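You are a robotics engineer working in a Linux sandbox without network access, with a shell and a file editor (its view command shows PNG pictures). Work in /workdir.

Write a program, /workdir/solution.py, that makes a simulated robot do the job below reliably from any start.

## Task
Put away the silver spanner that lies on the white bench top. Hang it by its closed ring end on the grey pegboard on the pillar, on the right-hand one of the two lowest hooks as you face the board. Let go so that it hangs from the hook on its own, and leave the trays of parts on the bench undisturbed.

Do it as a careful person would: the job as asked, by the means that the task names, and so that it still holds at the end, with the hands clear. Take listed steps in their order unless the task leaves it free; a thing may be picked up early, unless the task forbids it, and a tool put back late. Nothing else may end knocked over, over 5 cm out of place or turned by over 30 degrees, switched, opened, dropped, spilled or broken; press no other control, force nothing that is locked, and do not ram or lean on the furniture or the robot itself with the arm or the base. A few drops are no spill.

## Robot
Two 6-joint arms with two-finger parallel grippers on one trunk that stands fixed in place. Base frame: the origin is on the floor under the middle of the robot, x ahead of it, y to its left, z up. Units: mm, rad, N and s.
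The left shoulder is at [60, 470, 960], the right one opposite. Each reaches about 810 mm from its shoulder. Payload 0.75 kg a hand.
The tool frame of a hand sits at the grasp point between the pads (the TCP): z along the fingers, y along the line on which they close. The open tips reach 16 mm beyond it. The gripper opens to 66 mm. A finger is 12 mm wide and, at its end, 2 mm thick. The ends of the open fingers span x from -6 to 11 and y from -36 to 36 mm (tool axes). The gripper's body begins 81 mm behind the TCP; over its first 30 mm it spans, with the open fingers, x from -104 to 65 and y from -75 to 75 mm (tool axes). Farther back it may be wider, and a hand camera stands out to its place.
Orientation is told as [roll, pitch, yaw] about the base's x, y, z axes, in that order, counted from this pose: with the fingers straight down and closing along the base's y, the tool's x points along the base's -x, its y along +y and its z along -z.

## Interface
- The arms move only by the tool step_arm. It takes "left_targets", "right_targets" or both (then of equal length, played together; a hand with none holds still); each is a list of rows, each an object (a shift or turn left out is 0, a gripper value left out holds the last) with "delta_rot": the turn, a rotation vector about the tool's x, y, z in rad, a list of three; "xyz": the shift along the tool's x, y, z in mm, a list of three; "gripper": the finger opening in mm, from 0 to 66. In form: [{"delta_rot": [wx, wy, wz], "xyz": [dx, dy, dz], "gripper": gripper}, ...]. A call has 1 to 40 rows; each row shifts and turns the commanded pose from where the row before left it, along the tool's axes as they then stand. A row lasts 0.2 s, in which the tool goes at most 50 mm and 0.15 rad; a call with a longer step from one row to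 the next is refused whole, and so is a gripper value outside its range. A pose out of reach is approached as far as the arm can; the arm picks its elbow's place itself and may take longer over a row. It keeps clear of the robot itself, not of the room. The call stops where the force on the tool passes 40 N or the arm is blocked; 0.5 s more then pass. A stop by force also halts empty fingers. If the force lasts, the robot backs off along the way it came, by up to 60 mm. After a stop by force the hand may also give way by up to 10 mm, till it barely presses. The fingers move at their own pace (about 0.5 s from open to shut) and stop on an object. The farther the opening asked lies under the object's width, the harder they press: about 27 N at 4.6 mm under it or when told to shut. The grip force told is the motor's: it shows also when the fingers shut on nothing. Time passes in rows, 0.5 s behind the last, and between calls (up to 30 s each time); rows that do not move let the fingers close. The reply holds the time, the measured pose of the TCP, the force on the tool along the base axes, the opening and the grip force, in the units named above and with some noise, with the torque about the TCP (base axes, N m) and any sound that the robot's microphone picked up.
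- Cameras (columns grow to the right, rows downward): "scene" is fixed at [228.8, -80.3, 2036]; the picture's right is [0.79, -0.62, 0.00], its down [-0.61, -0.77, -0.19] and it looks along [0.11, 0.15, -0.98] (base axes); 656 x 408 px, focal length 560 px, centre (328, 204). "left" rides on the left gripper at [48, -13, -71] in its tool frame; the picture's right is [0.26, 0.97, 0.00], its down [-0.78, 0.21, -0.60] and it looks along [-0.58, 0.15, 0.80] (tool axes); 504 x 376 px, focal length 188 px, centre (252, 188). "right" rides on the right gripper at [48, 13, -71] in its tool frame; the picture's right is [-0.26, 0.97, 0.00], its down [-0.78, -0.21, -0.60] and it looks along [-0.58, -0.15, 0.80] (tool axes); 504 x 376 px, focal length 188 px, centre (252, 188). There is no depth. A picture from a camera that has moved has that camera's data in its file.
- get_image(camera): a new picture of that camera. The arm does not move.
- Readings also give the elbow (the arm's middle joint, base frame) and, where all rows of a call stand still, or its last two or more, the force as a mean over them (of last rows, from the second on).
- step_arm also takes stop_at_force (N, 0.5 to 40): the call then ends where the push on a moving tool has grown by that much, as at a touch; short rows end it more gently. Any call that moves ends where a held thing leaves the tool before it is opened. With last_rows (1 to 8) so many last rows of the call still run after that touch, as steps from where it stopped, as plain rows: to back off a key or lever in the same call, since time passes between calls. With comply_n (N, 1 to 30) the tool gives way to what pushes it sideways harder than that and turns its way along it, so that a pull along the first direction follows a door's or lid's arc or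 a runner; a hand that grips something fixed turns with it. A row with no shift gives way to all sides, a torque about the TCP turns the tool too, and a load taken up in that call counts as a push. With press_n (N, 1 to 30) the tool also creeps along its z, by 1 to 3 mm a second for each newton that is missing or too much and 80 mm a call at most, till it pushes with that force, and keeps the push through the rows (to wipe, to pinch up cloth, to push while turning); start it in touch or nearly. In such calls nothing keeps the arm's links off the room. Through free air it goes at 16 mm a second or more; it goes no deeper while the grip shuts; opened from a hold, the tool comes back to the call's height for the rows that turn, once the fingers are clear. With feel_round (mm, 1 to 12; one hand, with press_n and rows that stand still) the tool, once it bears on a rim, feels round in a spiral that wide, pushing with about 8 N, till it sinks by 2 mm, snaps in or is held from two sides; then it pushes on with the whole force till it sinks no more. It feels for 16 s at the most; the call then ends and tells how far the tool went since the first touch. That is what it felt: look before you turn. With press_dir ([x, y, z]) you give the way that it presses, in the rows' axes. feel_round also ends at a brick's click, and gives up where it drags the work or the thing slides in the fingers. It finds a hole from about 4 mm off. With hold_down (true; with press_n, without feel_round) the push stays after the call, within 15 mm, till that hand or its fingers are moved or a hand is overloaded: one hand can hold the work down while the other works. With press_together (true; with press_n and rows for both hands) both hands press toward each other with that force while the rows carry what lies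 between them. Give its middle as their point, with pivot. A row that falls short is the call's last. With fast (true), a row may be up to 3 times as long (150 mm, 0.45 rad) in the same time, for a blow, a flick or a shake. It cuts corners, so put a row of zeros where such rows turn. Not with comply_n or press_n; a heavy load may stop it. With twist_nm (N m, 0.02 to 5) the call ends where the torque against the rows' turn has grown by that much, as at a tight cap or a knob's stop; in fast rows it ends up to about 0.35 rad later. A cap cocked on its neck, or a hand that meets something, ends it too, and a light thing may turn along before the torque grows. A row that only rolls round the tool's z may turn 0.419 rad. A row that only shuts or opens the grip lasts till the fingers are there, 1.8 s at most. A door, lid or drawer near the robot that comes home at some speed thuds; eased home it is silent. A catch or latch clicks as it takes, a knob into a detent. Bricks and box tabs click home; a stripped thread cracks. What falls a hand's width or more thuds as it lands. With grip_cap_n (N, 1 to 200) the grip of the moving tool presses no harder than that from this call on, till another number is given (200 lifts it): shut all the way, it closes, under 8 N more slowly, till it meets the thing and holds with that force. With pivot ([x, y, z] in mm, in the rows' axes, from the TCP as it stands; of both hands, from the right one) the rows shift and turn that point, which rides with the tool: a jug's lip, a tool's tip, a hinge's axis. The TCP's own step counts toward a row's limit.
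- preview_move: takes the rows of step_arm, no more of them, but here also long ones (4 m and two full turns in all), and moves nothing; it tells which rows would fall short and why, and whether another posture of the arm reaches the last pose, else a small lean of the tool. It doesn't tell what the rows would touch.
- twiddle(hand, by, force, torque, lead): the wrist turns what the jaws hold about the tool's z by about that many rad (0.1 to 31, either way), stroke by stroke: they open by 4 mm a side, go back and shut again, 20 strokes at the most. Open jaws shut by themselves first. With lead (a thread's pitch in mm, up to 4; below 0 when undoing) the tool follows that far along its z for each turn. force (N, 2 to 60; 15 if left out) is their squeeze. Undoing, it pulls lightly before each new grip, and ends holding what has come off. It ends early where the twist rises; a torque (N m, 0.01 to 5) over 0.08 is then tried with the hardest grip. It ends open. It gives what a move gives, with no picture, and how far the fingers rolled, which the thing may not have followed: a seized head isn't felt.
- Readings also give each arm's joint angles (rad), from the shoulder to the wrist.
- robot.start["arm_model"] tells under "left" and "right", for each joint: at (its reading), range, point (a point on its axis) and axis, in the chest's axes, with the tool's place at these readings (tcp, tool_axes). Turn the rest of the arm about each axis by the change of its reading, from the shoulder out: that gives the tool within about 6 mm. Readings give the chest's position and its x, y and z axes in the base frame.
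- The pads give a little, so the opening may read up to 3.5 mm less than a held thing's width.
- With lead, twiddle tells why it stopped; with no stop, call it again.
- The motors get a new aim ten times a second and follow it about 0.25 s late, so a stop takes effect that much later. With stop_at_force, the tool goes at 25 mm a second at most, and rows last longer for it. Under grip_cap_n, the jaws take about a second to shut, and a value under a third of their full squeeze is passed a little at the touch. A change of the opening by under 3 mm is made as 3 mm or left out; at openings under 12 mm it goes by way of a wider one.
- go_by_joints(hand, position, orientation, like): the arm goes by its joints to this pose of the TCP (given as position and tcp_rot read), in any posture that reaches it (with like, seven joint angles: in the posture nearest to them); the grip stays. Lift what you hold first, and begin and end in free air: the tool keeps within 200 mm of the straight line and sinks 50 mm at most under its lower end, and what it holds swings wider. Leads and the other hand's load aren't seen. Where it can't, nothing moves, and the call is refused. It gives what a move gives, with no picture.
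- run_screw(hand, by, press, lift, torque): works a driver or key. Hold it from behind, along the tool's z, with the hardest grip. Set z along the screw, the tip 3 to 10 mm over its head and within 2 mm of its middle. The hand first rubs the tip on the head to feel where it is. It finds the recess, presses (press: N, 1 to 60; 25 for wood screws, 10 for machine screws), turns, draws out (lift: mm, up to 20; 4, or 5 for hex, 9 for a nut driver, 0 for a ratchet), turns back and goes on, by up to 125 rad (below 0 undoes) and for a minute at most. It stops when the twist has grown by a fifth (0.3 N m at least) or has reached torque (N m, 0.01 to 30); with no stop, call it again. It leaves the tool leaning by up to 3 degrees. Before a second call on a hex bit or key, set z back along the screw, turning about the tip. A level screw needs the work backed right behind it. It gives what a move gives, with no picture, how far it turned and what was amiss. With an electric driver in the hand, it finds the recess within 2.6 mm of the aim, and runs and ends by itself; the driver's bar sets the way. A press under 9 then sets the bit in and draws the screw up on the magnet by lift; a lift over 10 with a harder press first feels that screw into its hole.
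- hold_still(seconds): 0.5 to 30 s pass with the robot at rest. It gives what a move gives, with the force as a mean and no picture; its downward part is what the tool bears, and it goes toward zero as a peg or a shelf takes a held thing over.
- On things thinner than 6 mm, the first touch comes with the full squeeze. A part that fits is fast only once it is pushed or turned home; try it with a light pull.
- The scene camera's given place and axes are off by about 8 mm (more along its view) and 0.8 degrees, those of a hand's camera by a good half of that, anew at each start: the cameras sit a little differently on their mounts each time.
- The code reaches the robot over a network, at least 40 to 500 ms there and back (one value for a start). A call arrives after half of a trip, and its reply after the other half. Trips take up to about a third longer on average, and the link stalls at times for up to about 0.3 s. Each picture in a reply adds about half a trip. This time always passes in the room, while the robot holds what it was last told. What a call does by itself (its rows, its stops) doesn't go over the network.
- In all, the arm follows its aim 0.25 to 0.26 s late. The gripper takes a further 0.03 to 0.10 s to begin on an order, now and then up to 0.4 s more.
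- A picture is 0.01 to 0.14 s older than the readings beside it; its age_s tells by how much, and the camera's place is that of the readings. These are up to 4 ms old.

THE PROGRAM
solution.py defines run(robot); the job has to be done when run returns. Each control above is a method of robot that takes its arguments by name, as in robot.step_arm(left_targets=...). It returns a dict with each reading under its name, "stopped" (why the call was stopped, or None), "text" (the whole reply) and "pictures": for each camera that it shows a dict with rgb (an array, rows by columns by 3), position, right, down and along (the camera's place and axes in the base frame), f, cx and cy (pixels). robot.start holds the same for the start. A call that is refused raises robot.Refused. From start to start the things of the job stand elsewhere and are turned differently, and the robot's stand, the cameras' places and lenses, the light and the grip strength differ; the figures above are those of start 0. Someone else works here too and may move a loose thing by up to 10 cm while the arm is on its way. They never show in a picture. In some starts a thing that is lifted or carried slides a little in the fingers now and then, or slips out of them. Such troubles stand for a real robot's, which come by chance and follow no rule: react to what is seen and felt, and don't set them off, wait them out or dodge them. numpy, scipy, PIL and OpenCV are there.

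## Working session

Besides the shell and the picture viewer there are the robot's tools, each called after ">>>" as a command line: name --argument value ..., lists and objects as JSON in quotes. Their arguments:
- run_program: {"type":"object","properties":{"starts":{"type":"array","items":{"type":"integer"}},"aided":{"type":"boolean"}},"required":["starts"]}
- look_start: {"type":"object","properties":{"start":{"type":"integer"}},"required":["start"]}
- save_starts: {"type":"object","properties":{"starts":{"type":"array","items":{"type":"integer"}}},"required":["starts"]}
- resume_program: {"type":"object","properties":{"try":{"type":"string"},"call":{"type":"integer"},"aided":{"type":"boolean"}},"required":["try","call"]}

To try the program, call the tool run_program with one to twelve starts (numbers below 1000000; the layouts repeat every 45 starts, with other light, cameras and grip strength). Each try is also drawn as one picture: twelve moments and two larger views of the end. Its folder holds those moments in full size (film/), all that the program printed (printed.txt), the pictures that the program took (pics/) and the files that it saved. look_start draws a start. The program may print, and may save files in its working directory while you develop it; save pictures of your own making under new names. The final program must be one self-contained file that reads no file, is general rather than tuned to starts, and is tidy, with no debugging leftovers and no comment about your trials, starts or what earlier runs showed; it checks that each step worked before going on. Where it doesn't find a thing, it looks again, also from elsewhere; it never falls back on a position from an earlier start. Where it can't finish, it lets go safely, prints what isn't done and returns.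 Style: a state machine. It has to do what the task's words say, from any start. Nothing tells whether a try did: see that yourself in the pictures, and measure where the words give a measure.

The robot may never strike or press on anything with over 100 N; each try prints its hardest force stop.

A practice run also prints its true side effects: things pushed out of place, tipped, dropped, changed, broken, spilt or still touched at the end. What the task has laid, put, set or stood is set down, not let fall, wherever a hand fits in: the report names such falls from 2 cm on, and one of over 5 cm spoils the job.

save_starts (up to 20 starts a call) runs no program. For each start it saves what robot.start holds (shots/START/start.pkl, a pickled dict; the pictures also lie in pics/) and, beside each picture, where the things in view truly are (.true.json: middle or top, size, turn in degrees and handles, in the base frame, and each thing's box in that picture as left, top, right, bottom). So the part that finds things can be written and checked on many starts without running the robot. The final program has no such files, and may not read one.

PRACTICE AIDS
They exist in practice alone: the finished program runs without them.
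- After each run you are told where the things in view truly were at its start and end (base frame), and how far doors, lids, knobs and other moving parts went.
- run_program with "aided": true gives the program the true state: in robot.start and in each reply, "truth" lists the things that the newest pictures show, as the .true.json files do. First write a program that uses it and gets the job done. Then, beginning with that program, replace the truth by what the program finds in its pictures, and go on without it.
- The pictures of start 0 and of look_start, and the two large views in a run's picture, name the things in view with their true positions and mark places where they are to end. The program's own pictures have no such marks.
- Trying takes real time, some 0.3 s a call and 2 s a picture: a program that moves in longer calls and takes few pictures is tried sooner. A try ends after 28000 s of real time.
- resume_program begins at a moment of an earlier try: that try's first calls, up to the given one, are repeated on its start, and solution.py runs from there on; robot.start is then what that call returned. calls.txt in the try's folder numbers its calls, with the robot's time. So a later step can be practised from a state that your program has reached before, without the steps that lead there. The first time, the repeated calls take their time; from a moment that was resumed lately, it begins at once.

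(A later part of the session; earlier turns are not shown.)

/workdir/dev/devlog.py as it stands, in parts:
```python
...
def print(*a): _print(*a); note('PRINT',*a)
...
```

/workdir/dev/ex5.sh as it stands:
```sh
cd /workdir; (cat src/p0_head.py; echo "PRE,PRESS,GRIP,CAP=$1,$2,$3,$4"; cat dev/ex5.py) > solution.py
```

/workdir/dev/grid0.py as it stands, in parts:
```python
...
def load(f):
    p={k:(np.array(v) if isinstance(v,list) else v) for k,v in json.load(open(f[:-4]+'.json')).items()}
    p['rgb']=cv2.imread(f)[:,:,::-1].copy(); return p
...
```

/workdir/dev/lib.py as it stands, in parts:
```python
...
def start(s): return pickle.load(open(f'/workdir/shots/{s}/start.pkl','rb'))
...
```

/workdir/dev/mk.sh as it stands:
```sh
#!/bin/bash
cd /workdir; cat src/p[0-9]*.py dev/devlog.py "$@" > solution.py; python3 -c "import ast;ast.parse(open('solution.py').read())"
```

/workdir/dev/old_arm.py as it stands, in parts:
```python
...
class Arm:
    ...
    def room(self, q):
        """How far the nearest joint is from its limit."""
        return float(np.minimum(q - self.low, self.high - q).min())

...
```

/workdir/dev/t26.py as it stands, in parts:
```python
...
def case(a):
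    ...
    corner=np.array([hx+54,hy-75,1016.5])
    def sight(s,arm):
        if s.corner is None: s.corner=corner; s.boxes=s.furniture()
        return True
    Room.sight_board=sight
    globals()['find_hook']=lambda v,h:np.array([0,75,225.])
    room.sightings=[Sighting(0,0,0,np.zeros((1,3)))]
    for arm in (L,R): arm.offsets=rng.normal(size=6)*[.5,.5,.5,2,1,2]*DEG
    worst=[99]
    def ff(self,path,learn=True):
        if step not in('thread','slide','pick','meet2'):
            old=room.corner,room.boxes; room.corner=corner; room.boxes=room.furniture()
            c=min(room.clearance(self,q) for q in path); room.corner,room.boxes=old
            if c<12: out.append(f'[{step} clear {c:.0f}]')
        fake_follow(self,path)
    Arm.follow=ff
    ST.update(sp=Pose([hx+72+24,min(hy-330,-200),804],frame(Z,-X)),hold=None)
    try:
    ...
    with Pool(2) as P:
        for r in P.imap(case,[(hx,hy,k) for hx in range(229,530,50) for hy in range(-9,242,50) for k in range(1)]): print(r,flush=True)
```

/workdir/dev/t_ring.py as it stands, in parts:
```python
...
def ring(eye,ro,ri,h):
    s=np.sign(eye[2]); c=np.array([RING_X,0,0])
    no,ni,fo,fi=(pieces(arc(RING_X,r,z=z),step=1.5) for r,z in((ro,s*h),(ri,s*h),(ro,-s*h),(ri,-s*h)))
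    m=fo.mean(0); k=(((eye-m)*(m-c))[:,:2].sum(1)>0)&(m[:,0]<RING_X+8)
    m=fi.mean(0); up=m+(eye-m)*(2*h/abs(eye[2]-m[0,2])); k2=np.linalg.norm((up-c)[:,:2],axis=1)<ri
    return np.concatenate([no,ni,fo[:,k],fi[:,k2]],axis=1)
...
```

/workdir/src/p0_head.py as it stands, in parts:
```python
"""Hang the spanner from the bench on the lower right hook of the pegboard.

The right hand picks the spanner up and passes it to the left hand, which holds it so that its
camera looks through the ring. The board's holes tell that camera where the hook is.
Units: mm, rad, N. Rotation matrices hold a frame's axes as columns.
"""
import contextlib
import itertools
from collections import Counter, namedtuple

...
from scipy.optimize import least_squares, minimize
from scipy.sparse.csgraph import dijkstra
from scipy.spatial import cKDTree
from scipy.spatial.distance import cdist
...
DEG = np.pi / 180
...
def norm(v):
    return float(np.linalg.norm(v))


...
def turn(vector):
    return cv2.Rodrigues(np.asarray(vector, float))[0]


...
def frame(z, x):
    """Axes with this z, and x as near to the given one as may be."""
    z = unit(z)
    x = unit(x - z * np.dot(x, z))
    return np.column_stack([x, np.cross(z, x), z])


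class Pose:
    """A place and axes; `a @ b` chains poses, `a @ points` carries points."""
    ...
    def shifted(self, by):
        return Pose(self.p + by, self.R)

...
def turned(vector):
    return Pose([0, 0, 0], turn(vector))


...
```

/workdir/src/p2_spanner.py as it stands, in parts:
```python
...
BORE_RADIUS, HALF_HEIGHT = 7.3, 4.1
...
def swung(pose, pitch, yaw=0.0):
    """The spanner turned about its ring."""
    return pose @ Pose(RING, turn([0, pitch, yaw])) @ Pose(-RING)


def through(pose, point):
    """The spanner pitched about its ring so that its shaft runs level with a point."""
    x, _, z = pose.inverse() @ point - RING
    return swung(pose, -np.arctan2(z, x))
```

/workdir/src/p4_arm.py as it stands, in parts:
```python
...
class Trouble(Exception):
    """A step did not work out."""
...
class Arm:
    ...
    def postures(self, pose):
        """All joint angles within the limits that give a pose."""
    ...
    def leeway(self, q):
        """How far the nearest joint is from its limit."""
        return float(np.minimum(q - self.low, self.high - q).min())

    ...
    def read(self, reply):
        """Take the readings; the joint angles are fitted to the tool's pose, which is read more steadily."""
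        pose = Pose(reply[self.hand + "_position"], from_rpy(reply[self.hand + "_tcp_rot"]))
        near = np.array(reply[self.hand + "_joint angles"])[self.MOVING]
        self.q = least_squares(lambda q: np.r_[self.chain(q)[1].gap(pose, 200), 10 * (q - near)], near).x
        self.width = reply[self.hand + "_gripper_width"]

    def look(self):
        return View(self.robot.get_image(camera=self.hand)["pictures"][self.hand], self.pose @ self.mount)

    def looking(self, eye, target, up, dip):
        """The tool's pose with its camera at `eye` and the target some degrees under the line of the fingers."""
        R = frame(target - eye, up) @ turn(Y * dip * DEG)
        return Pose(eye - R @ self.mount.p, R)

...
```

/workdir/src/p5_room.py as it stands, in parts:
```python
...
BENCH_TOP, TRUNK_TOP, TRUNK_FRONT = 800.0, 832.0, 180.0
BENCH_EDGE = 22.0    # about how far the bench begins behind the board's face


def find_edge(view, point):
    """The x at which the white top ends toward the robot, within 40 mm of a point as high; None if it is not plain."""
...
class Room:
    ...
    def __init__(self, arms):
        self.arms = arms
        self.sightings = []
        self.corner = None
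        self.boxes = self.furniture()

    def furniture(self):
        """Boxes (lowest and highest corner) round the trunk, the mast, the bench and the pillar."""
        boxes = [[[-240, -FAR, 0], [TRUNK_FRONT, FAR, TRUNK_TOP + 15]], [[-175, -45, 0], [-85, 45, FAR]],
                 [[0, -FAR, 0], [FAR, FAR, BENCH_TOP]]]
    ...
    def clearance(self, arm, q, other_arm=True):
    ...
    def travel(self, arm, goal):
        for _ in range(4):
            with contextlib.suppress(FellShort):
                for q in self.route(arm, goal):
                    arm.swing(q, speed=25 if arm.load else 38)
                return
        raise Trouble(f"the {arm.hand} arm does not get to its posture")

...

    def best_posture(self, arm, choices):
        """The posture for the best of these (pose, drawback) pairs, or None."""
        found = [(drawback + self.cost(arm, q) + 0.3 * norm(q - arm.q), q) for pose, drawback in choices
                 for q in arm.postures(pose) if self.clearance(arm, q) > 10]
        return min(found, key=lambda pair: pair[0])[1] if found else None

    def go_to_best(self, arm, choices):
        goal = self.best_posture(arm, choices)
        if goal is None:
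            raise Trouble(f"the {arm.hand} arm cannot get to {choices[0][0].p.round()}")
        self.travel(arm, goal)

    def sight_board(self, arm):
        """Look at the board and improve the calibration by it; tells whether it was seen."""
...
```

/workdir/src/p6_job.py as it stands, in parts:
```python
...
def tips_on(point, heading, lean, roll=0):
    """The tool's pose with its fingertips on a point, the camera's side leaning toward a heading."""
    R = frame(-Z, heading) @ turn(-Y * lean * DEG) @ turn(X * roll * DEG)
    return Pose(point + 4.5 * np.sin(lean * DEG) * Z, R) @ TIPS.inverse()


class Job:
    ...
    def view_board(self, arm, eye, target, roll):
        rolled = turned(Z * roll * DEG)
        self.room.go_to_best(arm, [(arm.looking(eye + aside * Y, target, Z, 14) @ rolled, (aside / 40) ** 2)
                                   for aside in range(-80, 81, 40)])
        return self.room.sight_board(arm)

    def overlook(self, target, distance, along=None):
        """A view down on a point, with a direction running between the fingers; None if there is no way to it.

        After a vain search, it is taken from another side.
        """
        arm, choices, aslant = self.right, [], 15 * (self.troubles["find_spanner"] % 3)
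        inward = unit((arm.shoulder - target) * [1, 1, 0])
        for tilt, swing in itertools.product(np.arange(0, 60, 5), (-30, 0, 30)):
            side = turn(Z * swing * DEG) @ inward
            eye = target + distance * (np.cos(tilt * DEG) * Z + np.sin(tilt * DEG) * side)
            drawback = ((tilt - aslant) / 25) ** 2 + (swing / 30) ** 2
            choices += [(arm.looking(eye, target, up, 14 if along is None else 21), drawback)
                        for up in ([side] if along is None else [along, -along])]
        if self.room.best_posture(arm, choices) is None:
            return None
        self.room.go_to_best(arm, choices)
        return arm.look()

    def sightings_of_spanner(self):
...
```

```bash
cd /workdir && cp -r src bak/src6 && dev/mk.sh && cat dev/t21.py | head -60; nproc; python3 - <<'E'
import json,glob
for s in range(30):
    t=json.load(open(sorted(glob.glob(f'shots/{s}/pics/*scene*.true.json'))[0]))
    if isinstance(t,dict): t=t.get('things',t)
    print(s,[(x['name'][:10],x.get('top') or x.get('centre'),x.get('yaw')) for x in t if 'hook' in x['name'] or 'spanner' in x['name']])
E
```

```text
# offline: bring the spanner to the edge and lift it, with a perfect arm, from displaced places
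exec(open('dev/lib.py').read())
from multiprocessing import Pool
class Rb: Refused=KeyError
ST={}
def fake_follow(self,path,learn=True):
    self.q=path[-1]
    if ST.get('hold') is not None: ST['sp']=self.pose@ST['hold']
def fake_grip(self,w):
    self.width=max(w,13)
    ST['hold']=self.pose.inverse()@ST['sp'] if w==0 else None
    if w: ST['sp']=Pose([*ST['sp'].p[:2],804],frame(Z,ST['sp'].R[:,0]))
Arm.settle=lambda s:None; Arm.follow=fake_follow; Arm.grip=fake_grip; Arm.look=lambda s:1
Job.see_lying=lambda s:None
Job.touch_down=staticmethod(lambda arm,pose,start=8: arm.move(pose))
def case(k):
    rng=np.random.default_rng(k); s=k%30
    rb=Rb(); rb.start=START; J=Job(rb); room=J.room; out=[]
    T={t['name']:t for t in truth(s)}; h=T['bottom right pegboard hook']['top']; sp=T['spanner']
    if k>=180:
        d=np.array([rng.choice([-50,0,50]),rng.choice([-50,0,50]),0]); d[0]=min(d[0],479-h[0]); d[1]=min(d[1],191-h[1]); h=(h+d).tolist(); sp['centre']=sp['centre']+d*[.5,.5,0]+[d[0]/2,0,0]; sp['yaw']=rng.uniform(-180,180)
    room.corner=corner=np.array([h[0]+54,h[1]-75,1016.5]); room.boxes=room.furniture()
    while 1:
        a=rng.uniform(0,2*np.pi); p=np.array(sp['centre'])+rng.uniform(30,100)*np.array([np.cos(a),np.sin(a),0]); P=Pose(p,turn(Z*(sp['yaw']+rng.normal()*8)*DEG))
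        ends=P@np.outer([-87,87],X)
        if p[0]>h[0]+72+25 and ends[:,0].max()<h[0]+335 and ends[:,1].max()<h[1]-130: break
    ST.update(sp=P,hold=None)
    J.right.offsets=rng.normal(size=6)*[.5,.5,.5,2,1,2]*DEG
    try:
        J.park(J.left)
        for n in range(12):
            J.lying=ST['sp']
            if J.overlook(J.lying.p,235,J.lying.R[:,0]) is None: raise Trouble('no view')
            J.inset=(J.lying@BALANCE)[0]-h[0]-72; out.append(f'{J.inset:.0f}/{np.degrees(np.arctan2(J.lying.R[1,0],J.lying.R[0,0])):.0f}')
            shift,angle=J.way_to_edge()
            if shift[0] > -8 and abs(shift[1]) < 30 and abs(angle) < 25 * DEG:
                J.pick_up(); out.append(f'lift{J.right.pose.p[0]-h[0]-72:.0f}c{room.cost(J.right,J.right.q):.0f}'); break
            nxt=J.slide_to_edge()
            if nxt==J.pull_closer: out.append('P'); J.pull_closer(); ST['sp']=J.lying
        else: out.append('LOOP')
    except Trouble as e: out.append('TROUBLE '+str(e))
    return f'{k} s{s} h{h[:2]} {p.round()[:2]} '+' '.join(out)
START=start(0)
if __name__=='__main__':
    a=list(map(int,sys.argv[1:]))
    with Pool(2) as P:
        for r in P.imap(case,range(a[0]) if len(a)==1 else a): print(r,flush=True)
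2
0 [('spanner', [593.0, -192.0, 804.0], -20.0), ('bottom rig', [429.0, 141.0, 1227.0], -90.0)]
1 [('spanner', [579.0, -403.0, 804.0], -152.0), ('bottom rig', [429.0, 91.0, 1227.0], -90.0)]
2 [('spanner', [535.0, -173.0, 804.0], 85.0), ('bottom rig', [379.0, 191.0, 1227.0], -90.0)]
3 [('spanner', [651.0, -341.0, 804.0], 57.0), ('bottom rig', [429.0, 141.0, 1227.0], -90.0)]
4 [('spanner', [586.0, -263.0, 804.0], 151.0), ('bottom rig', [429.0, 141.0, 1227.0], -90.0)]
5 [('spanner', [655.0, -222.0, 804.0], 85.0), ('bottom rig', [379.0, 141.0, 1227.0], -90.0)]
6 [('spanner', [627.0, -312.0, 804.0], 152.0), ('bottom rig', [429.0, 41.0, 1227.0], -90.0)]
7 [('spanner', [612.0, -288.0, 804.0], 152.0), ('bottom rig', [429.0, 91.0, 1227.0], -90.0)]
8 [('spanner', [614.0, -308.0, 804.0], 116.0), ('bottom rig', [429.0, 41.0, 1227.0], -90.0)]
9 [('spanner', [602.0, -368.0, 804.0], -113.0), ('bottom rig', [429.0, 141.0, 1227.0], -90.0)]
10 [('spanner', [624.0, -246.0, 804.0], -73.0), ('bottom rig', [379.0, 91.0, 1227.0], -90.0)]
11 [('spanner', [517.0, -197.0, 804.0], 1.0), ('bottom rig', [379.0, 141.0, 1227.0], -90.0)]
12 [('spanner', [671.0, -333.0, 804.0], 155.0), ('bottom rig', [429.0, 141.0, 1227.0], -90.0)]
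13 [('spanner', [689.0, -262.0, 804.0], 89.0), ('bottom rig', [479.0, 91.0, 1227.0], -90.0)]
14 [('spanner', [645.0, -151.0, 804.0], -48.0), ('bottom rig', [429.0, 91.0, 1227.0], -90.0)]
15 [('spanner', [597.0, -174.0, 804.0], 74.0), ('bottom rig', [379.0, 141.0, 1227.0], -90.0)]
16 [('spanner', [431.0, -112.0, 804.0], 79.0), ('bottom rig', [229.0, 141.0, 1227.0], -90.0)]
17 [('spanner', [605.0, -365.0, 804.0], 148.0), ('bottom rig', [379.0, 91.0, 1227.0], -90.0)]
18 [('spanner', [584.0, -78.0, 804.0], 142.0), ('bottom rig', [379.0, 191.0, 1227.0], -90.0)]
19 [('spanner', [575.0, -91.0, 804.0], 78.0), ('bottom rig', [379.0, 141.0, 1227.0], -90.0)]
20 [('spanner', [640.0, -242.0, 804.0], 134.0), ('bottom rig', [429.0, 141.0, 1227.0], -90.0)]
21 [('spanner', [533.0, -288.0, 804.0], 99.0), ('bottom rig', [429.0, 141.0, 1227.0], -90.0)]
22 [('spanner', [626.0, -337.0, 804.0], 133.0), ('bottom rig', [379.0, 91.0, 1227.0], -90.0)]
23 [('spanner', [597.0, -410.0, 804.0], 138.0), ('bottom rig', [429.0, 91.0, 1227.0], -90.0)]
24 [('spanner', [656.0, -267.0, 804.0], -22.0), ('bottom rig', [429.0, 141.0, 1227.0], -90.0)]
25 [('spanner', [545.0, -363.0, 804.0], -45.0), ('bottom rig', [379.0, 91.0, 1227.0], -90.0)]
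26 [('spanner', [658.0, -257.0, 804.0], 96.0), ('bottom rig', [429.0, 91.0, 1227.0], -90.0)]
27 [('spanner', [661.0, -307.0, 804.0], 67.0), ('bottom rig', [429.0, 141.0, 1227.0], -90.0)]
28 [('spanner', [706.0, -290.0, 804.0], 91.0), ('bottom rig', [429.0, 141.0, 1227.0], -90.0)]
29 [('spanner', [691.0, -314.0, 804.0], 68.0), ('bottom rig', [429.0, 141.0, 1227.0], -90.0)]
```

```bash
cd /workdir && cat dev/lib.py | head -40; python3 - <<'E'
import pickle
for s in range(30):
    d=pickle.load(open(f'shots/{s}/start.pkl','rb'))
    print(s,d['left_position'],d['right_position'],d['chest position'])
E
ls shots/16/pics; ls runs | grep -E "start(16|61|106)$"
```

```text
import pickle,json,glob,time,sys
for _f in sorted(glob.glob('/workdir/src/p[0-9]*.py')): exec(compile(open(_f).read(),_f,'exec'))
np.set_printoptions(suppress=True,precision=2,linewidth=200)
def start(s): return pickle.load(open(f'/workdir/shots/{s}/start.pkl','rb'))
def truth(s): return json.load(open(f'/workdir/shots/{s}/pics/000_scene.true.json'))['things']
def log(run): return pickle.load(open(f'/workdir/runs/{run}/log.pkl','rb'))
def draw(view,outlines,centre=None,size=None,zoom=3,camera=None,g=.7,text='',px=()):
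    im=(255*(view.rgb[:,:,::-1]/255.)**g).astype(np.uint8)
    if centre is None: centre=view.centre; size=2*view.centre
    size=np.broadcast_to(size,2)
    o=np.array(centre)-size/2
    M=np.array([[zoom,0,-zoom*(o[0]-.5)-.5],[0,zoom,-zoom*(o[1]-.5)-.5]])
    im=cv2.warpAffine(im,M,tuple((size*zoom).astype(int)),flags=cv2.INTER_CUBIC)
    for k,ol in enumerate(outlines):
        pts=(ol[0]+ol[1])/2 if ol.ndim==3 else ol
        for q in (view.pixels(pts,camera)-o)*zoom:
            if np.abs(q).max()<5000: cv2.circle(im,(int(q[0]),int(q[1])),1 if zoom>1.5 or ol.ndim==2 else 0,[(0,0,255),(0,255,255),(255,128,0)][k%3],-1)
    for q in px:
        q=(q-o)*zoom; cv2.circle(im,(int(q[0]),int(q[1])),3,(0,255,0),1)
    cv2.putText(im,text,(3,14),0,.45,(255,0,255),1)
    return im
def sheet(ims,cols,out='/workdir/v/m.png'):
    H=max(i.shape[0] for i in ims);W=max(i.shape[1] for i in ims)
    ims=[np.pad(i,((0,H-i.shape[0]),(0,W-i.shape[1]),(0,0))) for i in ims]
    while len(ims)%cols: ims.append(np.zeros((H,W,3),np.uint8))
    cv2.imwrite(out,np.vstack([np.hstack(ims[i:i+cols]) for i in range(0,len(ims),cols)]))
0 [300.2, 470.2, 1157.6] [300.3, -469.9, 1158.4] [-0.0, -0.1, 960.1]
1 [300.3, 469.7, 1158.1] [300.5, -470.4, 1158.5] [0.0, -0.1, 959.8]
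2 [300.4, 469.6, 1158.5] [300.4, -470.4, 1157.8] [-0.1, -0.2, 960.0]
3 [300.3, 470.1, 1157.8] [300.8, -470.3, 1158.5] [0.0, -0.0, 960.0]
4 [300.1, 470.4, 1158.0] [300.4, -470.2, 1158.3] [0.1, 0.0, 960.0]
5 [300.5, 470.2, 1157.9] [300.9, -470.0, 1158.4] [0.1, -0.1, 960.1]
6 [300.7, 470.7, 1157.7] [300.6, -470.3, 1157.9] [0.0, 0.0, 960.0]
7 [300.8, 470.1, 1158.0] [300.3, -469.9, 1158.7] [0.0, -0.0, 959.9]
8 [300.6, 469.7, 1158.3] [300.9, -469.6, 1158.6] [0.0, -0.0, 959.9]
9 [300.4, 470.4, 1157.6] [300.2, -470.1, 1158.3] [0.0, 0.0, 960.0]
10 [300.1, 469.9, 1158.1] [300.5, -470.1, 1158.2] [-0.1, -0.1, 960.1]
11 [300.3, 469.8, 1157.9] [300.6, -470.3, 1158.7] [-0.0, 0.1, 960.0]
12 [300.1, 469.9, 1158.1] [300.4, -470.3, 1158.7] [0.0, 0.0, 959.8]
13 [300.5, 469.9, 1158.1] [300.6, -469.9, 1158.0] [0.1, 0.1, 960.0]
14 [300.4, 469.5, 1158.4] [300.3, -470.2, 1158.4] [-0.1, 0.1, 960.0]
15 [300.5, 469.6, 1158.2] [300.3, -470.8, 1158.3] [0.1, 0.0, 960.0]
16 [285.5, 551.6, 1157.9] [300.6, -470.2, 1158.2] [-0.1, -0.1, 959.9]
17 [300.3, 470.3, 1158.1] [300.5, -470.1, 1158.1] [-0.1, -0.1, 960.2]
18 [300.2, 470.4, 1158.3] [300.2, -470.1, 1158.0] [0.0, 0.1, 959.9]
19 [300.3, 469.7, 1158.1] [300.6, -470.5, 1157.7] [-0.0, -0.1, 959.9]
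20 [300.5, 470.3, 1158.3] [300.4, -469.5, 1158.4] [-0.0, 0.0, 960.0]
21 [300.5, 470.2, 1158.4] [300.5, -469.7, 1158.3] [0.1, 0.1, 959.9]
22 [300.5, 470.2, 1158.0] [300.6, -470.2, 1158.5] [-0.0, 0.1, 960.0]
23 [300.8, 470.2, 1157.9] [300.4, -470.1, 1158.6] [-0.2, 0.1, 960.1]
24 [300.4, 470.3, 1158.1] [300.9, -469.9, 1158.0] [0.0, -0.1, 960.0]
25 [300.3, 470.0, 1158.4] [300.3, -469.8, 1158.5] [0.1, -0.1, 960.0]
26 [300.5, 469.7, 1158.2] [300.9, -470.0, 1158.7] [0.1, 0.0, 959.9]
27 [300.3, 470.0, 1157.8] [300.2, -470.4, 1158.3] [-0.2, -0.1, 960.0]
28 [300.6, 469.6, 1158.1] [300.0, -469.9, 1158.3] [-0.1, -0.2, 959.9]
29 [300.2, 470.3, 1158.0] [300.8, -470.1, 1157.9] [0.2, -0.2, 960.0]
000_left.json
000_left.png
000_left.true.json
000_right.json
000_right.png
000_right.true.json
000_scene.json
000_scene.png
000_scene.true.json
008_start16
010_start16
012_start16
013_start16
040_start16
```

>>> look_start --start 16

```text
t: 0.0
left_position: [285.5, 551.6, 1157.9]
left_tcp_rot: [-0.003, 0.007, 0.002]
left_ft_force: [0.7, 0.1, 0.1]
left_ft_torque: [0.0, -0.02, 0.03]
left_gripper_width: 65.9
left_grip_force: 0.1
left_joint angles: [-0.347, -0.337, 0.0, 1.587, 0.0, 1.901, -0.347]
left_elbow: [18.8, 455.1, 1262.9]
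right_position: [300.6, -470.2, 1158.2]
right_tcp_rot: [-0.002, 0.007, 0.0]
right_ft_force: [0.2, 0.2, 0.2]
right_ft_torque: [-0.02, 0.0, 0.0]
right_gripper_width: 65.9
right_grip_force: 0.1
right_joint angles: [0.0, -0.337, 0.0, 1.585, -0.002, 1.901, 0.0]
right_elbow: [17.1, -469.8, 1262.9]
chest position: [-0.1, -0.1, 959.9]
chest axes: [[1.0, 0.0, 0.0], [0.0, 1.0, 0.0], [0.0, 0.0, 1.0]]
pictures: runs/050_start16/pics/000_scene.png, runs/050_start16/pics/000_right.png, runs/050_start16/pics/000_left.png
```

```bash
cd /workdir && python3 - <<'E'
s=open('dev/t26.py').read()
s=s.replace("    worst=[99]\n","""    room.corner=corner; room.boxes=room.furniture(); sw=0
    while room.clearance(L,L.q)<15 and sw<6: L.q=L.q+[-.347,0,0,0,0,-.347]; sw+=1
    out.append(f'sw{sw} c0 {room.clearance(L,L.q):.0f}'); room.corner=None; room.boxes=room.furniture()
""").replace("range(229,530,50) for hy in range(-9,242,50)","range(229,380,50) for hy in range(41,242,50)")
open('dev/t27.py','w').write(s)
E
time python3 dev/t27.py
```

```text
[((229.0, 141.0), 1), ((379.0, 91.0), 4), ((379.0, 141.0), 4), ((379.0, 191.0), 2), ((429.0, 41.0), 2), ((429.0, 91.0), 5), ((429.0, 141.0), 11), ((479.0, 91.0), 1)]
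229 41 sw0 c0 61 carry0 L0 slant12 strain0 .....
229 91 sw1 c0 90 carry0 L0 slant8 strain0 .....
229 141 sw1 c0 43 carry0 L0 slant8 strain0 .....
229 191 sw2 c0 69 carry0 L1 slant8 strain0 .....
229 241 sw2 c0 26 TROUBLE board the right arm cannot get to [  52.  42.1183.]
279 41 sw0 c0 63 carry0 L0 slant8 strain0 .....
279 91 sw0 c0 22 carry0 L0 slant4 strain0 .....
279 141 sw1 c0 59 carry0 L0 slant4 strain0 .....
279 191 sw1 c0 25 carry0 L0 slant4 strain0 .....
279 241 sw2 c0 63 carry0 L5 slant4 strain0 .....
329 41 sw0 c0 88 carry0 L0 slant12 strain0 .....
329 91 sw0 c0 56 carry0 L0 slant4 strain0 .....
329 141 sw1 c0 89 carry0 L0 slant0 strain0 .....
329 191 sw1 c0 38 carry0 L0 slant0 strain0 .....
329 241 sw2 c0 77 carry0 L0 slant0 strain0 .....
379 41 sw0 c0 119 carry0 L0 slant12 strain1 .....
379 91 sw0 c0 77 carry0 L0 slant4 strain0 .....
379 141 sw0 c0 37 carry0 L0 slant0 strain0 .....
379 191 sw0 c0 22 carry0 L0 slant0 strain0 .....
379 241 sw1 c0 39 carry0 L0 slant0 strain0 .....
real	0m18.265s
user	0m34.138s
sys	0m0.236s
```

View /workdir/runs/050_start16/pics/000_scene.png

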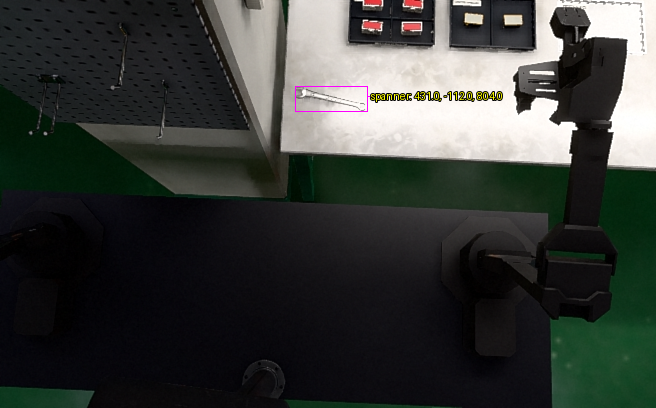

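```bash
cd /workdir && cat src/p[0-9]*.py > /tmp/all.py; python3 -m pyflakes /tmp/all.py 2>&1 | head; python3 -m pycodestyle --version 2>&1 | head -1; for f in src/p*.py; do awk -v f=$f 'length>120{print f":"NR": "length": "$0}' $f; done; python3 - <<'E'
import ast,re
src=open('/tmp/all.py').read()
t=ast.parse(src)
names=set()
for n in ast.walk(t):
    if isinstance(n,(ast.FunctionDef,ast.ClassDef)): names.add(n.name)
    if isinstance(n,ast.Name) and isinstance(n.ctx,ast.Store): names.add(n.id)
    if isinstance(n,ast.Attribute) and isinstance(n.ctx,ast.Store): names.add(n.attr)
    if isinstance(n,ast.alias): names.add(n.asname or n.name)
for n in sorted(names):
    c=len(re.findall(r'\b'+re.escape(n)+r'\b',src))
    if c<2: print('once',n)
E
```

```text
python3.13: No module named pyflakes
python3.13: No module named pycodestyle
src/p2_spanner.py:6: 121: SHAFT_SIDE = np.array([[-65, 6.9, 0], [-55, 5.9, 0], [-25, 5.7, 0], [5, 5.9, 0], [35, 6.7, 0], [47, 7.5, 0], [58, 9, 0]])
src/p4_arm.py:84: 121:         return (np.maximum(0, [(1.15 - q[2]) / 0.1, (0.4 - abs(q[4])) / 0.15, (0.4 - self.leeway(q)) / 0.15]) ** 2).sum()
src/p6_job.py:64: 122:         print("The spanner hangs on the hook." if self.hung else "Not done: the spanner is not seen to hang on the hook.")
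src/p6_job.py:404: 121:         return [(tips_on(self.lying @ [along, 0, -HALF_HEIGHT] - beyond * heading, turn(Z * skew * DEG) @ heading, lean),
src/p6_job.py:415: 123:                 for end in (1, -1) for skew in range(-20, 21, 5) for lean in range(0, 46, 5) for roll in (-4, -2, 0, 2, 4)]
src/p6_job.py:470: 124:             return [(self.room.cost(arm, q, False) + self.room.cost(arm, back, False) + 0.1 * norm(q - arm.q) ** 2, q, back)
src/p6_job.py:567: 124:             self.room.go_to_best(arm, [(Pose([x, -260 * arm.side, 1130], frame(X - down * Z, Z)), down + abs(x - 250) / 100)
once __matmul__
once dijkstra
```

```bash
cd /workdir && python3 - <<'E'
def sub(f,a,b):
    s=open('src/'+f).read(); assert s.count(a)==1,(f,a,s.count(a)); open('src/'+f,'w').write(s.replace(a,b))

sub('p0_head.py','''"""Hang the spanner from the bench on the lower right hook of the pegboard.

The right hand picks the spanner up and passes it to the left hand, which holds it so that its
camera looks through the ring. The board's holes tell that camera where the hook is.
Units: mm, rad, N. Rotation matrices hold a frame's axes as columns.
"""''','''"""Hang the spanner from the bench on the lower right hook of the pegboard.

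Both hands look at the board, whose grid of holes calibrates the arms and shows where the hook is.
The right hand finds the spanner, slides it to the bench's edge, picks it up there and passes it to
the left hand. That one holds it so that its camera looks through the ring, leads the ring on to the
hook, lets go, and sees that the spanner hangs. The state machine is `Job`, at the end of the file.

Units: mm, rad, N. Rotation matrices hold a frame's axes as columns.
"""''')
sub('p0_head.py','from scipy.sparse.csgraph import dijkstra\n','')

sub('p2_spanner.py','''SHAFT_SIDE = np.array([[-65, 6.9, 0], [-55, 5.9, 0], [-25, 5.7, 0], [5, 5.9, 0], [35, 6.7, 0], [47, 7.5, 0], [58, 9, 0]])''',
'''SHAFT_SIDE = np.column_stack([[-65, -55, -25, 5, 35, 47, 58], [6.9, 5.9, 5.7, 5.9, 6.7, 7.5, 9], np.zeros(7)])''')
sub('p2_spanner.py','''    return swung(pose, -np.arctan2(z, x))
''','''    return swung(pose, -np.arctan2(z, x))


''')
sub('p4_arm.py','''        return (np.maximum(0, [(1.15 - q[2]) / 0.1, (0.4 - abs(q[4])) / 0.15, (0.4 - self.leeway(q)) / 0.15]) ** 2).sum()''',
'''        excess = [(1.15 - q[2]) / 0.1, (0.4 - abs(q[4])) / 0.15, (0.4 - self.leeway(q)) / 0.15]
        return np.sum(np.maximum(0, excess) ** 2)''')

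sub('p5_room.py','''    def best_posture(self, arm, choices):
        """The posture for the best of these (pose, drawback) pairs, or None."""
        found = [(drawback + self.cost(arm, q) + 0.3 * norm(q - arm.q), q) for pose, drawback in choices
                 for q in arm.postures(pose) if self.clearance(arm, q) > 10]
        return min(found, key=lambda pair: pair[0])[1] if found else None

    def go_to_best(self, arm, choices):
        goal = self.best_posture(arm, choices)
        if goal is None:
            raise Trouble(f"the {arm.hand} arm cannot get to {choices[0][0].p.round()}")
        self.travel(arm, goal)
''','''    def try_best(self, arm, choices):
        """Go to the best of these (pose, drawback) pairs; tells whether any of them was free and in reach."""
        found = [(drawback + self.cost(arm, q) + 0.3 * norm(q - arm.q), q) for pose, drawback in choices
                 for q in arm.postures(pose) if self.clearance(arm, q) > 10]
        if found:
            self.travel(arm, min(found, key=lambda pair: pair[0])[1])
        return bool(found)

    def go_to_best(self, arm, choices):
        if not self.try_best(arm, choices):
            raise Trouble(f"the {arm.hand} arm cannot get to {choices[0][0].p.round()}")
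''')
sub('p5_room.py','''        self.boxes = self.furniture()


Sighting = namedtuple("Sighting", "arm q view holes")
''','''        self.boxes = self.furniture()
''')
sub('p5_room.py','''BENCH_EDGE = 22.0    # about how far the bench begins behind the board's face
''','''BENCH_EDGE = 22.0    # about how far the bench begins behind the board's face

Sighting = namedtuple("Sighting", "arm q view holes")
''')

sub('p6_job.py','''        print("The spanner hangs on the hook." if self.hung else "Not done: the spanner is not seen to hang on the hook.")''',
'''        if self.hung:
            print("The spanner hangs on the hook.")
        else:
            print("Not done: the spanner is not seen to hang on the hook.")''')
sub('p6_job.py','''        rolled = turned(Z * roll * DEG)
        self.room.go_to_best(arm, [(arm.looking(eye + aside * Y, target, Z, 14) @ rolled, (aside / 40) ** 2)
                                   for aside in range(-80, 81, 40)])
        return self.room.sight_board(arm)
''','''        """Look at the board from about a place; tells whether it was seen."""
        choices = [(arm.looking(eye + aside * Y, target, Z, 14) @ turned(Z * roll * DEG), (aside / 40) ** 2)
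                   for aside in range(-80, 81, 40)]
        return self.room.try_best(arm, choices) and self.room.sight_board(arm)
''')
sub('p6_job.py','''        if self.room.best_posture(arm, choices) is None:
            return None
        self.room.go_to_best(arm, choices)
        return arm.look()
''','''        return arm.look() if self.room.try_best(arm, choices) else None
''')
sub('p6_job.py','''        return [(tips_on(self.lying @ [along, 0, -HALF_HEIGHT] - beyond * heading, turn(Z * skew * DEG) @ heading, lean),
                 (lean / 40) ** 2''','''        ground = self.lying.shifted(-HALF_HEIGHT * Z)
        return [(tips_on(ground @ (along * X) - beyond * heading, turn(Z * skew * DEG) @ heading, lean),
                 (lean / 40) ** 2''')
sub('p6_job.py','''                for end in (1, -1) for skew in range(-20, 21, 5) for lean in range(0, 46, 5) for roll in (-4, -2, 0, 2, 4)]''',
'''                for end in (1, -1) for skew in range(-20, 21, 5) for lean in range(0, 46, 5)
                for roll in range(-4, 5, 2)]''')
sub('p6_job.py','''            return [(self.room.cost(arm, q, False) + self.room.cost(arm, back, False) + 0.1 * norm(q - arm.q) ** 2, q, back)
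                    for q''','''            """Cost, posture at a pose, and posture a hand's length before it."""
            cost = self.room.cost
            return [(cost(arm, q, False) + cost(arm, back, False) + 0.1 * norm(q - arm.q) ** 2, q, back)
                    for q''')
sub('p6_job.py','''            self.room.go_to_best(arm, [(Pose([x, -260 * arm.side, 1130], frame(X - down * Z, Z)), down + abs(x - 250) / 100)
                                       for x in (50, 120, 190, 250) for down in (0.5, 1, 2)])''',
'''            places = [(Pose([x, -260 * arm.side, 1130], frame(X - down * Z, Z)), down + abs(x - 250) / 100)
                      for x in (50, 120, 190, 250) for down in (0.5, 1, 2)]
            self.room.go_to_best(arm, places)''')
E
cat src/p[0-9]*.py > /tmp/all.py; awk 'length>120{print NR": "length": "$0}' /tmp/all.py; grep -n -B3 -A1 '^# -----' /tmp/all.py | cut -c1-90; time python3 dev/t27.py
```

```text
24-DEG = np.pi / 180
25-
26-
27:# ---------------------------------------------------------------- geometry
28-
--
97-    return Rotation.from_matrix(R @ FINGERS_DOWN).as_euler("xyz")
98-
99-
100:# ---------------------------------------------------------------- pictures and outlin
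101-
--
202-    return mount.shifted(shift)
203-
204-
205:# ---------------------------------------------------------------- the spanner
206-
--
355-    return swung(pose, -np.arctan2(z, x))
356-
357-
358:# ---------------------------------------------------------------- the pegboard
359-
--
478-    return min(hooks, key=lambda root: (root[2], root[1]), default=None)
479-
480-
481:# ---------------------------------------------------------------- the arms
482-
--
696-        self.send([{"gripper": float(width)}, {}, {}])
697-
698-
699:# ---------------------------------------------------------------- the room
700-
--
854-        self.boxes = self.furniture()
855-
856-
857:# ---------------------------------------------------------------- the job
858-
[((229.0, 141.0), 1), ((379.0, 91.0), 4), ((379.0, 141.0), 4), ((379.0, 191.0), 2), ((429.0, 41.0), 2), ((429.0, 91.0), 5), ((429.0, 141.0), 11), ((479.0, 91.0), 1)]
229 41 sw0 c0 61 carry0 L0 slant12 strain0 .....
229 91 sw1 c0 90 carry0 L0 slant8 strain0 .....
229 141 sw1 c0 43 carry0 L0 slant8 strain0 .....
229 191 sw2 c0 69 carry0 L1 slant8 strain0 .....
229 241 sw2 c0 26 TROUBLE hook there is no free way for the left arm
279 41 sw0 c0 63 carry0 L0 slant8 strain0 .....
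279 91 sw0 c0 22 carry0 L0 slant4 strain0 .....
279 141 sw1 c0 59 carry0 L0 slant4 strain0 .....
279 191 sw1 c0 25 carry0 L0 slant4 strain0 .....
279 241 sw2 c0 63 carry0 L5 slant4 strain0 .....
329 41 sw0 c0 88 carry0 L0 slant12 strain0 .....
329 91 sw0 c0 56 carry0 L0 slant4 strain0 .....
329 141 sw1 c0 89 carry0 L0 slant0 strain0 .....
329 191 sw1 c0 38 carry0 L0 slant0 strain0 .....
329 241 sw2 c0 77 carry0 L0 slant0 strain0 .....
379 41 sw0 c0 119 carry0 L0 slant12 strain1 .....
379 91 sw0 c0 77 carry0 L0 slant4 strain0 .....
379 141 sw0 c0 37 carry0 L0 slant0 strain0 .....
379 191 sw0 c0 22 carry0 L0 slant0 strain0 .....
379 241 sw1 c0 39 carry0 L0 slant0 strain0 .....
real	0m18.915s
user	0m35.693s
sys	0m0.230s
```

```bash
cd /workdir && dev/mk.sh && tail -5 solution.py && grep -c "x33\|inject" solution.py
```

```text
def print(*a): _print(*a); note('PRINT',*a)
def run(robot):
    job=Job(Spy(robot)); ARMS[:]=[job.left,job.right]
    try: job.run()
    finally: _print(' '.join(s[:9] for s in SEQ),f't={CLOCK[0]:.0f}'); savelog()
0
```

>>> run_program --starts '[61,103,92,108,118,119,113,104,109,115,100,107]' --aided true

```text
start 61: the program ran to its end; ended at 339 s after 130 calls; force stops 0; side effects: none; picture: runs/051_start61/film.png
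truly, at the start (base frame, mm): spanner middle [431.0, -112.0, 804.0], turned 79.0 degrees; bottom right pegboard hook top [229.0, 141.0, 1227.0], turned -90.0 degrees
truly, at the end (base frame, mm): spanner middle [234.0, 141.0, 1145.0], turned 161.0 degrees; bottom right pegboard hook top [229.0, 141.0, 1227.0], turned -90.0 degrees; machine fan switch middle [482.0, -10.0, 1255.0], turned to -0.0 degrees (shut 0.0, open 90.0); aisle fan switch middle [578.0, -10.0, 1255.0], turned to 0.0 degrees (shut 0.0, open 90.0)
truly, parts that move: machine fan switch turns from 0 (shut) to 90 (open) degrees: -0 at the start, -0 to -0 on the way, -0 at the end; aisle fan switch turns from 0 (shut) to 90 (open) degrees: 0 at the start, 0 to 0 on the way, 0 at the end
The spanner hangs on the hook.
find_boar find_hook find_span slide_to_ find_span slide_to_ find_span pick_up hand_over go_to_hoo thread lower_on_ let_go check_han t=339

start 103: the program ran to its end; ended at 341 s after 163 calls; force stops 0; side effects: none; picture: runs/051_start103/film.png
truly, at the start (base frame, mm): spanner middle [689.0, -262.0, 804.0], turned 89.0 degrees; bottom right pegboard hook top [479.0, 91.0, 1227.0], turned -90.0 degrees
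truly, at the end (base frame, mm): spanner middle [482.0, 92.0, 1145.0], turned 162.0 degrees; bottom right pegboard hook top [479.0, 91.0, 1227.0], turned -90.0 degrees
truly, parts that move: machine fan switch turns from 0 (shut) to 90 (open) degrees: -0 at the start, -0 to -0 on the way, -0 at the end
Trouble in slide_to_edge: the spanner is no longer where it lay.
The spanner hangs on the hook.
find_boar find_hook find_span slide_to_ pull_clos find_span slide_to_ find_span slide_to_ recover find_span slide_to_ find_span pick_up hand_over go_to_hoo thread lower_on_ let_go check_han t=341

start 92: the program ran to its end; ended at 321 s after 127 calls; force stops 0; side effects: none; picture: runs/051_start92/film.png
truly, at the start (base frame, mm): spanner middle [535.0, -173.0, 804.0], turned 85.0 degrees; bottom right pegboard hook top [379.0, 191.0, 1227.0], turned -90.0 degrees
truly, at the end (base frame, mm): spanner middle [381.0, 191.0, 1145.0], turned 178.0 degrees; bottom right pegboard hook top [379.0, 191.0, 1227.0], turned -90.0 degrees
truly, parts that move: machine fan switch turns from 0 (shut) to 90 (open) degrees: -0 at the start, -0 to -0 on the way, -0 at the end
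The spanner hangs on the hook.
find_boar find_hook find_span slide_to_ find_span slide_to_ find_span pick_up hand_over go_to_hoo thread lower_on_ let_go check_han t=321

start 108: the program ran to its end; ended at 361 s after 144 calls; force stops 0; side effects: none; picture: runs/051_start108/film.png
truly, at the start (base frame, mm): spanner middle [584.0, -78.0, 804.0], turned 142.0 degrees; bottom right pegboard hook top [379.0, 191.0, 1227.0], turned -90.0 degrees
truly, at the end (base frame, mm): spanner middle [381.0, 192.0, 1145.0], turned 172.0 degrees; bottom right pegboard hook top [379.0, 191.0, 1227.0], turned -90.0 degrees
truly, parts that move: machine fan switch turns from 0 (shut) to 90 (open) degrees: -0 at the start, -0 to -0 on the way, -0 at the end
The spanner hangs on the hook.
find_boar find_hook find_span slide_to_ pull_clos find_span slide_to_ find_span slide_to_ find_span pick_up hand_over go_to_hoo thread lower_on_ let_go check_han t=361

start 118: the program ran to its end; ended at 318 s after 148 calls; force stops 0; side effects: none; picture: runs/051_start118/film.png
truly, at the start (base frame, mm): spanner middle [706.0, -290.0, 804.0], turned 91.0 degrees; bottom right pegboard hook top [429.0, 141.0, 1227.0], turned -90.0 degrees
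truly, at the end (base frame, mm): spanner middle [432.0, 141.0, 1145.0], turned 179.0 degrees; bottom right pegboard hook top [429.0, 141.0, 1227.0], turned -90.0 degrees; machine fan switch middle [682.0, -10.0, 1255.0], turned to -0.0 degrees (shut 0.0, open 90.0)
truly, parts that move: machine fan switch turns from 0 (shut) to 90 (open) degrees: -0 at the start, -0 to -0 on the way, -0 at the end; aisle fan switch turns from 0 (shut) to 90 (open) degrees: 0 at the start, 0 to 0 on the way, 0 at the end; arbor press ram slides from 0 (shut) to 86 (open) mm: -0 at the start, -0 to -0 on the way, -0 at the end
The spanner hangs on the hook.
find_boar find_hook find_span slide_to_ pull_clos find_span slide_to_ find_span slide_to_ find_span pick_up hand_over go_to_hoo thread lower_on_ let_go check_han t=318

start 119: the program ran to its end; ended at 345 s after 150 calls; force stops 0; side effects: none; picture: runs/051_start119/film.png
truly, at the start (base frame, mm): spanner middle [691.0, -314.0, 804.0], turned 68.0 degrees; bottom right pegboard hook top [429.0, 141.0, 1227.0], turned -90.0 degrees
truly, at the end (base frame, mm): spanner middle [432.0, 143.0, 1145.0], turned 153.0 degrees; bottom right pegboard hook top [429.0, 141.0, 1227.0], turned -90.0 degrees; machine fan switch middle [682.0, -10.0, 1255.0], turned to -0.0 degrees (shut 0.0, open 90.0)
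truly, parts that move: machine fan switch turns from 0 (shut) to 90 (open) degrees: -0 at the start, -0 to -0 on the way, -0 at the end; aisle fan switch turns from 0 (shut) to 90 (open) degrees: 0 at the start, 0 to 0 on the way, 0 at the end; arbor press ram slides from 0 (shut) to 86 (open) mm: -0 at the start, -0 to -0 on the way, -0 at the end
The spanner hangs on the hook.
find_boar find_hook find_span slide_to_ pull_clos find_span slide_to_ find_span slide_to_ find_span pick_up hand_over go_to_hoo thread lower_on_ let_go check_han t=345

start 113: the program ran to its end; ended at 299 s after 129 calls; force stops 0; side effects: none; picture: runs/051_start113/film.png
truly, at the start (base frame, mm): spanner middle [597.0, -410.0, 804.0], turned 138.0 degrees; bottom right pegboard hook top [429.0, 91.0, 1227.0], turned -90.0 degrees
truly, at the end (base frame, mm): spanner middle [412.0, 91.0, 1146.0], turned -158.0 degrees; bottom right pegboard hook top [429.0, 91.0, 1227.0], turned -90.0 degrees; machine fan switch middle [682.0, -60.0, 1255.0], turned to -0.0 degrees (shut 0.0, open 90.0)
truly, parts that move: machine fan switch turns from 0 (shut) to 90 (open) degrees: -0 at the start, -0 to -0 on the way, -0 at the end
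Trouble in thread: the ring has caught on the hook.
The spanner hangs on the hook.
find_boar find_hook find_span slide_to_ find_span slide_to_ find_span pick_up hand_over go_to_hoo thread recover let_go check_han t=298

start 104: the program ran to its end; ended at 311 s after 146 calls; force stops 0; side effects: none; picture: runs/051_start104/film.png
truly, at the start (base frame, mm): spanner middle [645.0, -151.0, 804.0], turned -48.0 degrees; bottom right pegboard hook top [429.0, 91.0, 1227.0], turned -90.0 degrees
truly, at the end (base frame, mm): spanner middle [431.0, 92.0, 1145.0], turned 162.0 degrees; bottom right pegboard hook top [429.0, 91.0, 1227.0], turned -90.0 degrees
truly, parts that move: machine fan switch turns from 0 (shut) to 90 (open) degrees: -0 at the start, -0 to -0 on the way, -0 at the end
The spanner hangs on the hook.
find_boar find_hook find_span slide_to_ pull_clos find_span slide_to_ find_span slide_to_ find_span pick_up hand_over go_to_hoo thread lower_on_ let_go check_han t=311

start 109: the program ran to its end; ended at 428 s after 172 calls; force stops 0; side effects: none; picture: runs/051_start109/film.png
truly, at the start (base frame, mm): spanner middle [575.0, -91.0, 804.0], turned 78.0 degrees; bottom right pegboard hook top [379.0, 141.0, 1227.0], turned -90.0 degrees
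truly, at the end (base frame, mm): spanner middle [378.0, 141.0, 1145.0], turned 175.0 degrees; bottom right pegboard hook top [379.0, 141.0, 1227.0], turned -90.0 degrees; machine fan switch middle [632.0, -10.0, 1255.0], turned to -0.0 degrees (shut 0.0, open 90.0)
truly, parts that move: machine fan switch turns from 0 (shut) to 90 (open) degrees: -0 at the start, -0 to -0 on the way, -0 at the end
Trouble in slide_to_edge: the spanner is no longer where it lay.
The spanner hangs on the hook.
find_boar find_hook find_span slide_to_ recover find_span slide_to_ pull_clos find_span slide_to_ find_span slide_to_ find_span pick_up hand_over go_to_hoo thread lower_on_ let_go check_han t=428

start 115: the program ran to its end; ended at 611 s after 209 calls; force stops 0; side effects: spanner on the floor; picture: runs/051_start115/film.png
truly, at the start (base frame, mm): spanner middle [545.0, -363.0, 804.0], turned -45.0 degrees; bottom right pegboard hook top [379.0, 91.0, 1227.0], turned -90.0 degrees
truly, at the end (base frame, mm): spanner middle [385.0, -210.0, 4.0], turned 28.0 degrees; bottom right pegboard hook top [379.0, 91.0, 1227.0], turned -90.0 degrees
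truly, parts that move: machine fan switch turns from 0 (shut) to 90 (open) degrees: -0 at the start, -0 to -0 on the way, -0 at the end; air press left button slides from 0 (shut) to 4 (open) mm: -0 at the start, -0 to -0 on the way, -0 at the end; air press ram slides from 0 (shut) to 78 (open) mm: -0 at the start, -0 to -0 on the way, -0 at the end; air press power switch turns from 0 (shut) to 90 (open) degrees: 0 at the start, 0 to 0 on the way, 0 at the end; air press right button slides from 0 (shut) to 4 (open) mm: -0 at the start, -0 to -0 on the way, -0 at the end
Trouble in pick_up: the right arm was stopped in row 15 (right hand): the held thing left the tool; the commanded pose is now the measured one.
Trouble in find_spanner: the spanner is not to be seen.
Trouble in find_spanner: the spanner is not to be seen.
Trouble in find_spanner: the spanner is not to be seen.
Trouble in find_spanner: the spanner is not to be seen.
Trouble in find_spanner: the spanner is not to be seen.
Trouble in find_spanner: the spanner is not to be seen.
Trouble in find_spanner: the spanner is not to be seen.
Not done: the spanner is not seen to hang on the hook.
find_boar find_hook find_span slide_to_ find_span slide_to_ find_span pick_up recover find_span recover find_span recover find_span recover find_span recover find_span recover find_span recover find_span recover give_up t=611

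start 100: the program ran to its end; ended at 447 s after 194 calls; force stops 1, the hardest at 40 N; side effects: none; picture: runs/051_start100/film.png
truly, at the start (base frame, mm): spanner middle [624.0, -246.0, 804.0], turned -73.0 degrees; bottom right pegboard hook top [379.0, 91.0, 1227.0], turned -90.0 degrees
truly, at the end (base frame, mm): spanner middle [381.0, 92.0, 1145.0], turned 163.0 degrees; bottom right pegboard hook top [379.0, 91.0, 1227.0], turned -90.0 degrees; machine fan switch middle [632.0, -60.0, 1255.0], turned to -0.0 degrees (shut 0.0, open 90.0)
truly, parts that move: machine fan switch turns from 0 (shut) to 90 (open) degrees: -0 at the start, -0 to -0 on the way, -0 at the end
Trouble in slide_to_edge: the right arm was stopped in row 13 (right hand): the held thing left the tool; the commanded pose is now the measured one.
Trouble in slide_to_edge: the right arm was stopped in row 1 (right hand): the force on the tool passed its limit at 40 N (the readings are from after the stop); the commanded pose is now the measured one.
The spanner hangs on the hook.
find_boar find_hook find_span slide_to_ pull_clos find_span slide_to_ recover find_span slide_to_ recover find_span slide_to_ find_span slide_to_ find_span pick_up hand_over go_to_hoo thread lower_on_ let_go check_han t=447

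start 107: the program ran to its end; ended at 292 s after 126 calls; force stops 0; side effects: none; picture: runs/051_start107/film.png
truly, at the start (base frame, mm): spanner middle [605.0, -365.0, 804.0], turned 148.0 degrees; bottom right pegboard hook top [379.0, 91.0, 1227.0], turned -90.0 degrees
truly, at the end (base frame, mm): spanner middle [383.0, 92.0, 1144.0], turned 169.0 degrees; bottom right pegboard hook top [379.0, 91.0, 1227.0], turned -90.0 degrees; machine fan switch middle [632.0, -60.0, 1255.0], turned to -0.0 degrees (shut 0.0, open 90.0)
truly, parts that move: machine fan switch turns from 0 (shut) to 90 (open) degrees: -0 at the start, -0 to -0 on the way, -0 at the end
The spanner hangs on the hook.
find_boar find_hook find_span slide_to_ find_span slide_to_ find_span pick_up hand_over go_to_hoo thread lower_on_ let_go check_han t=292
```

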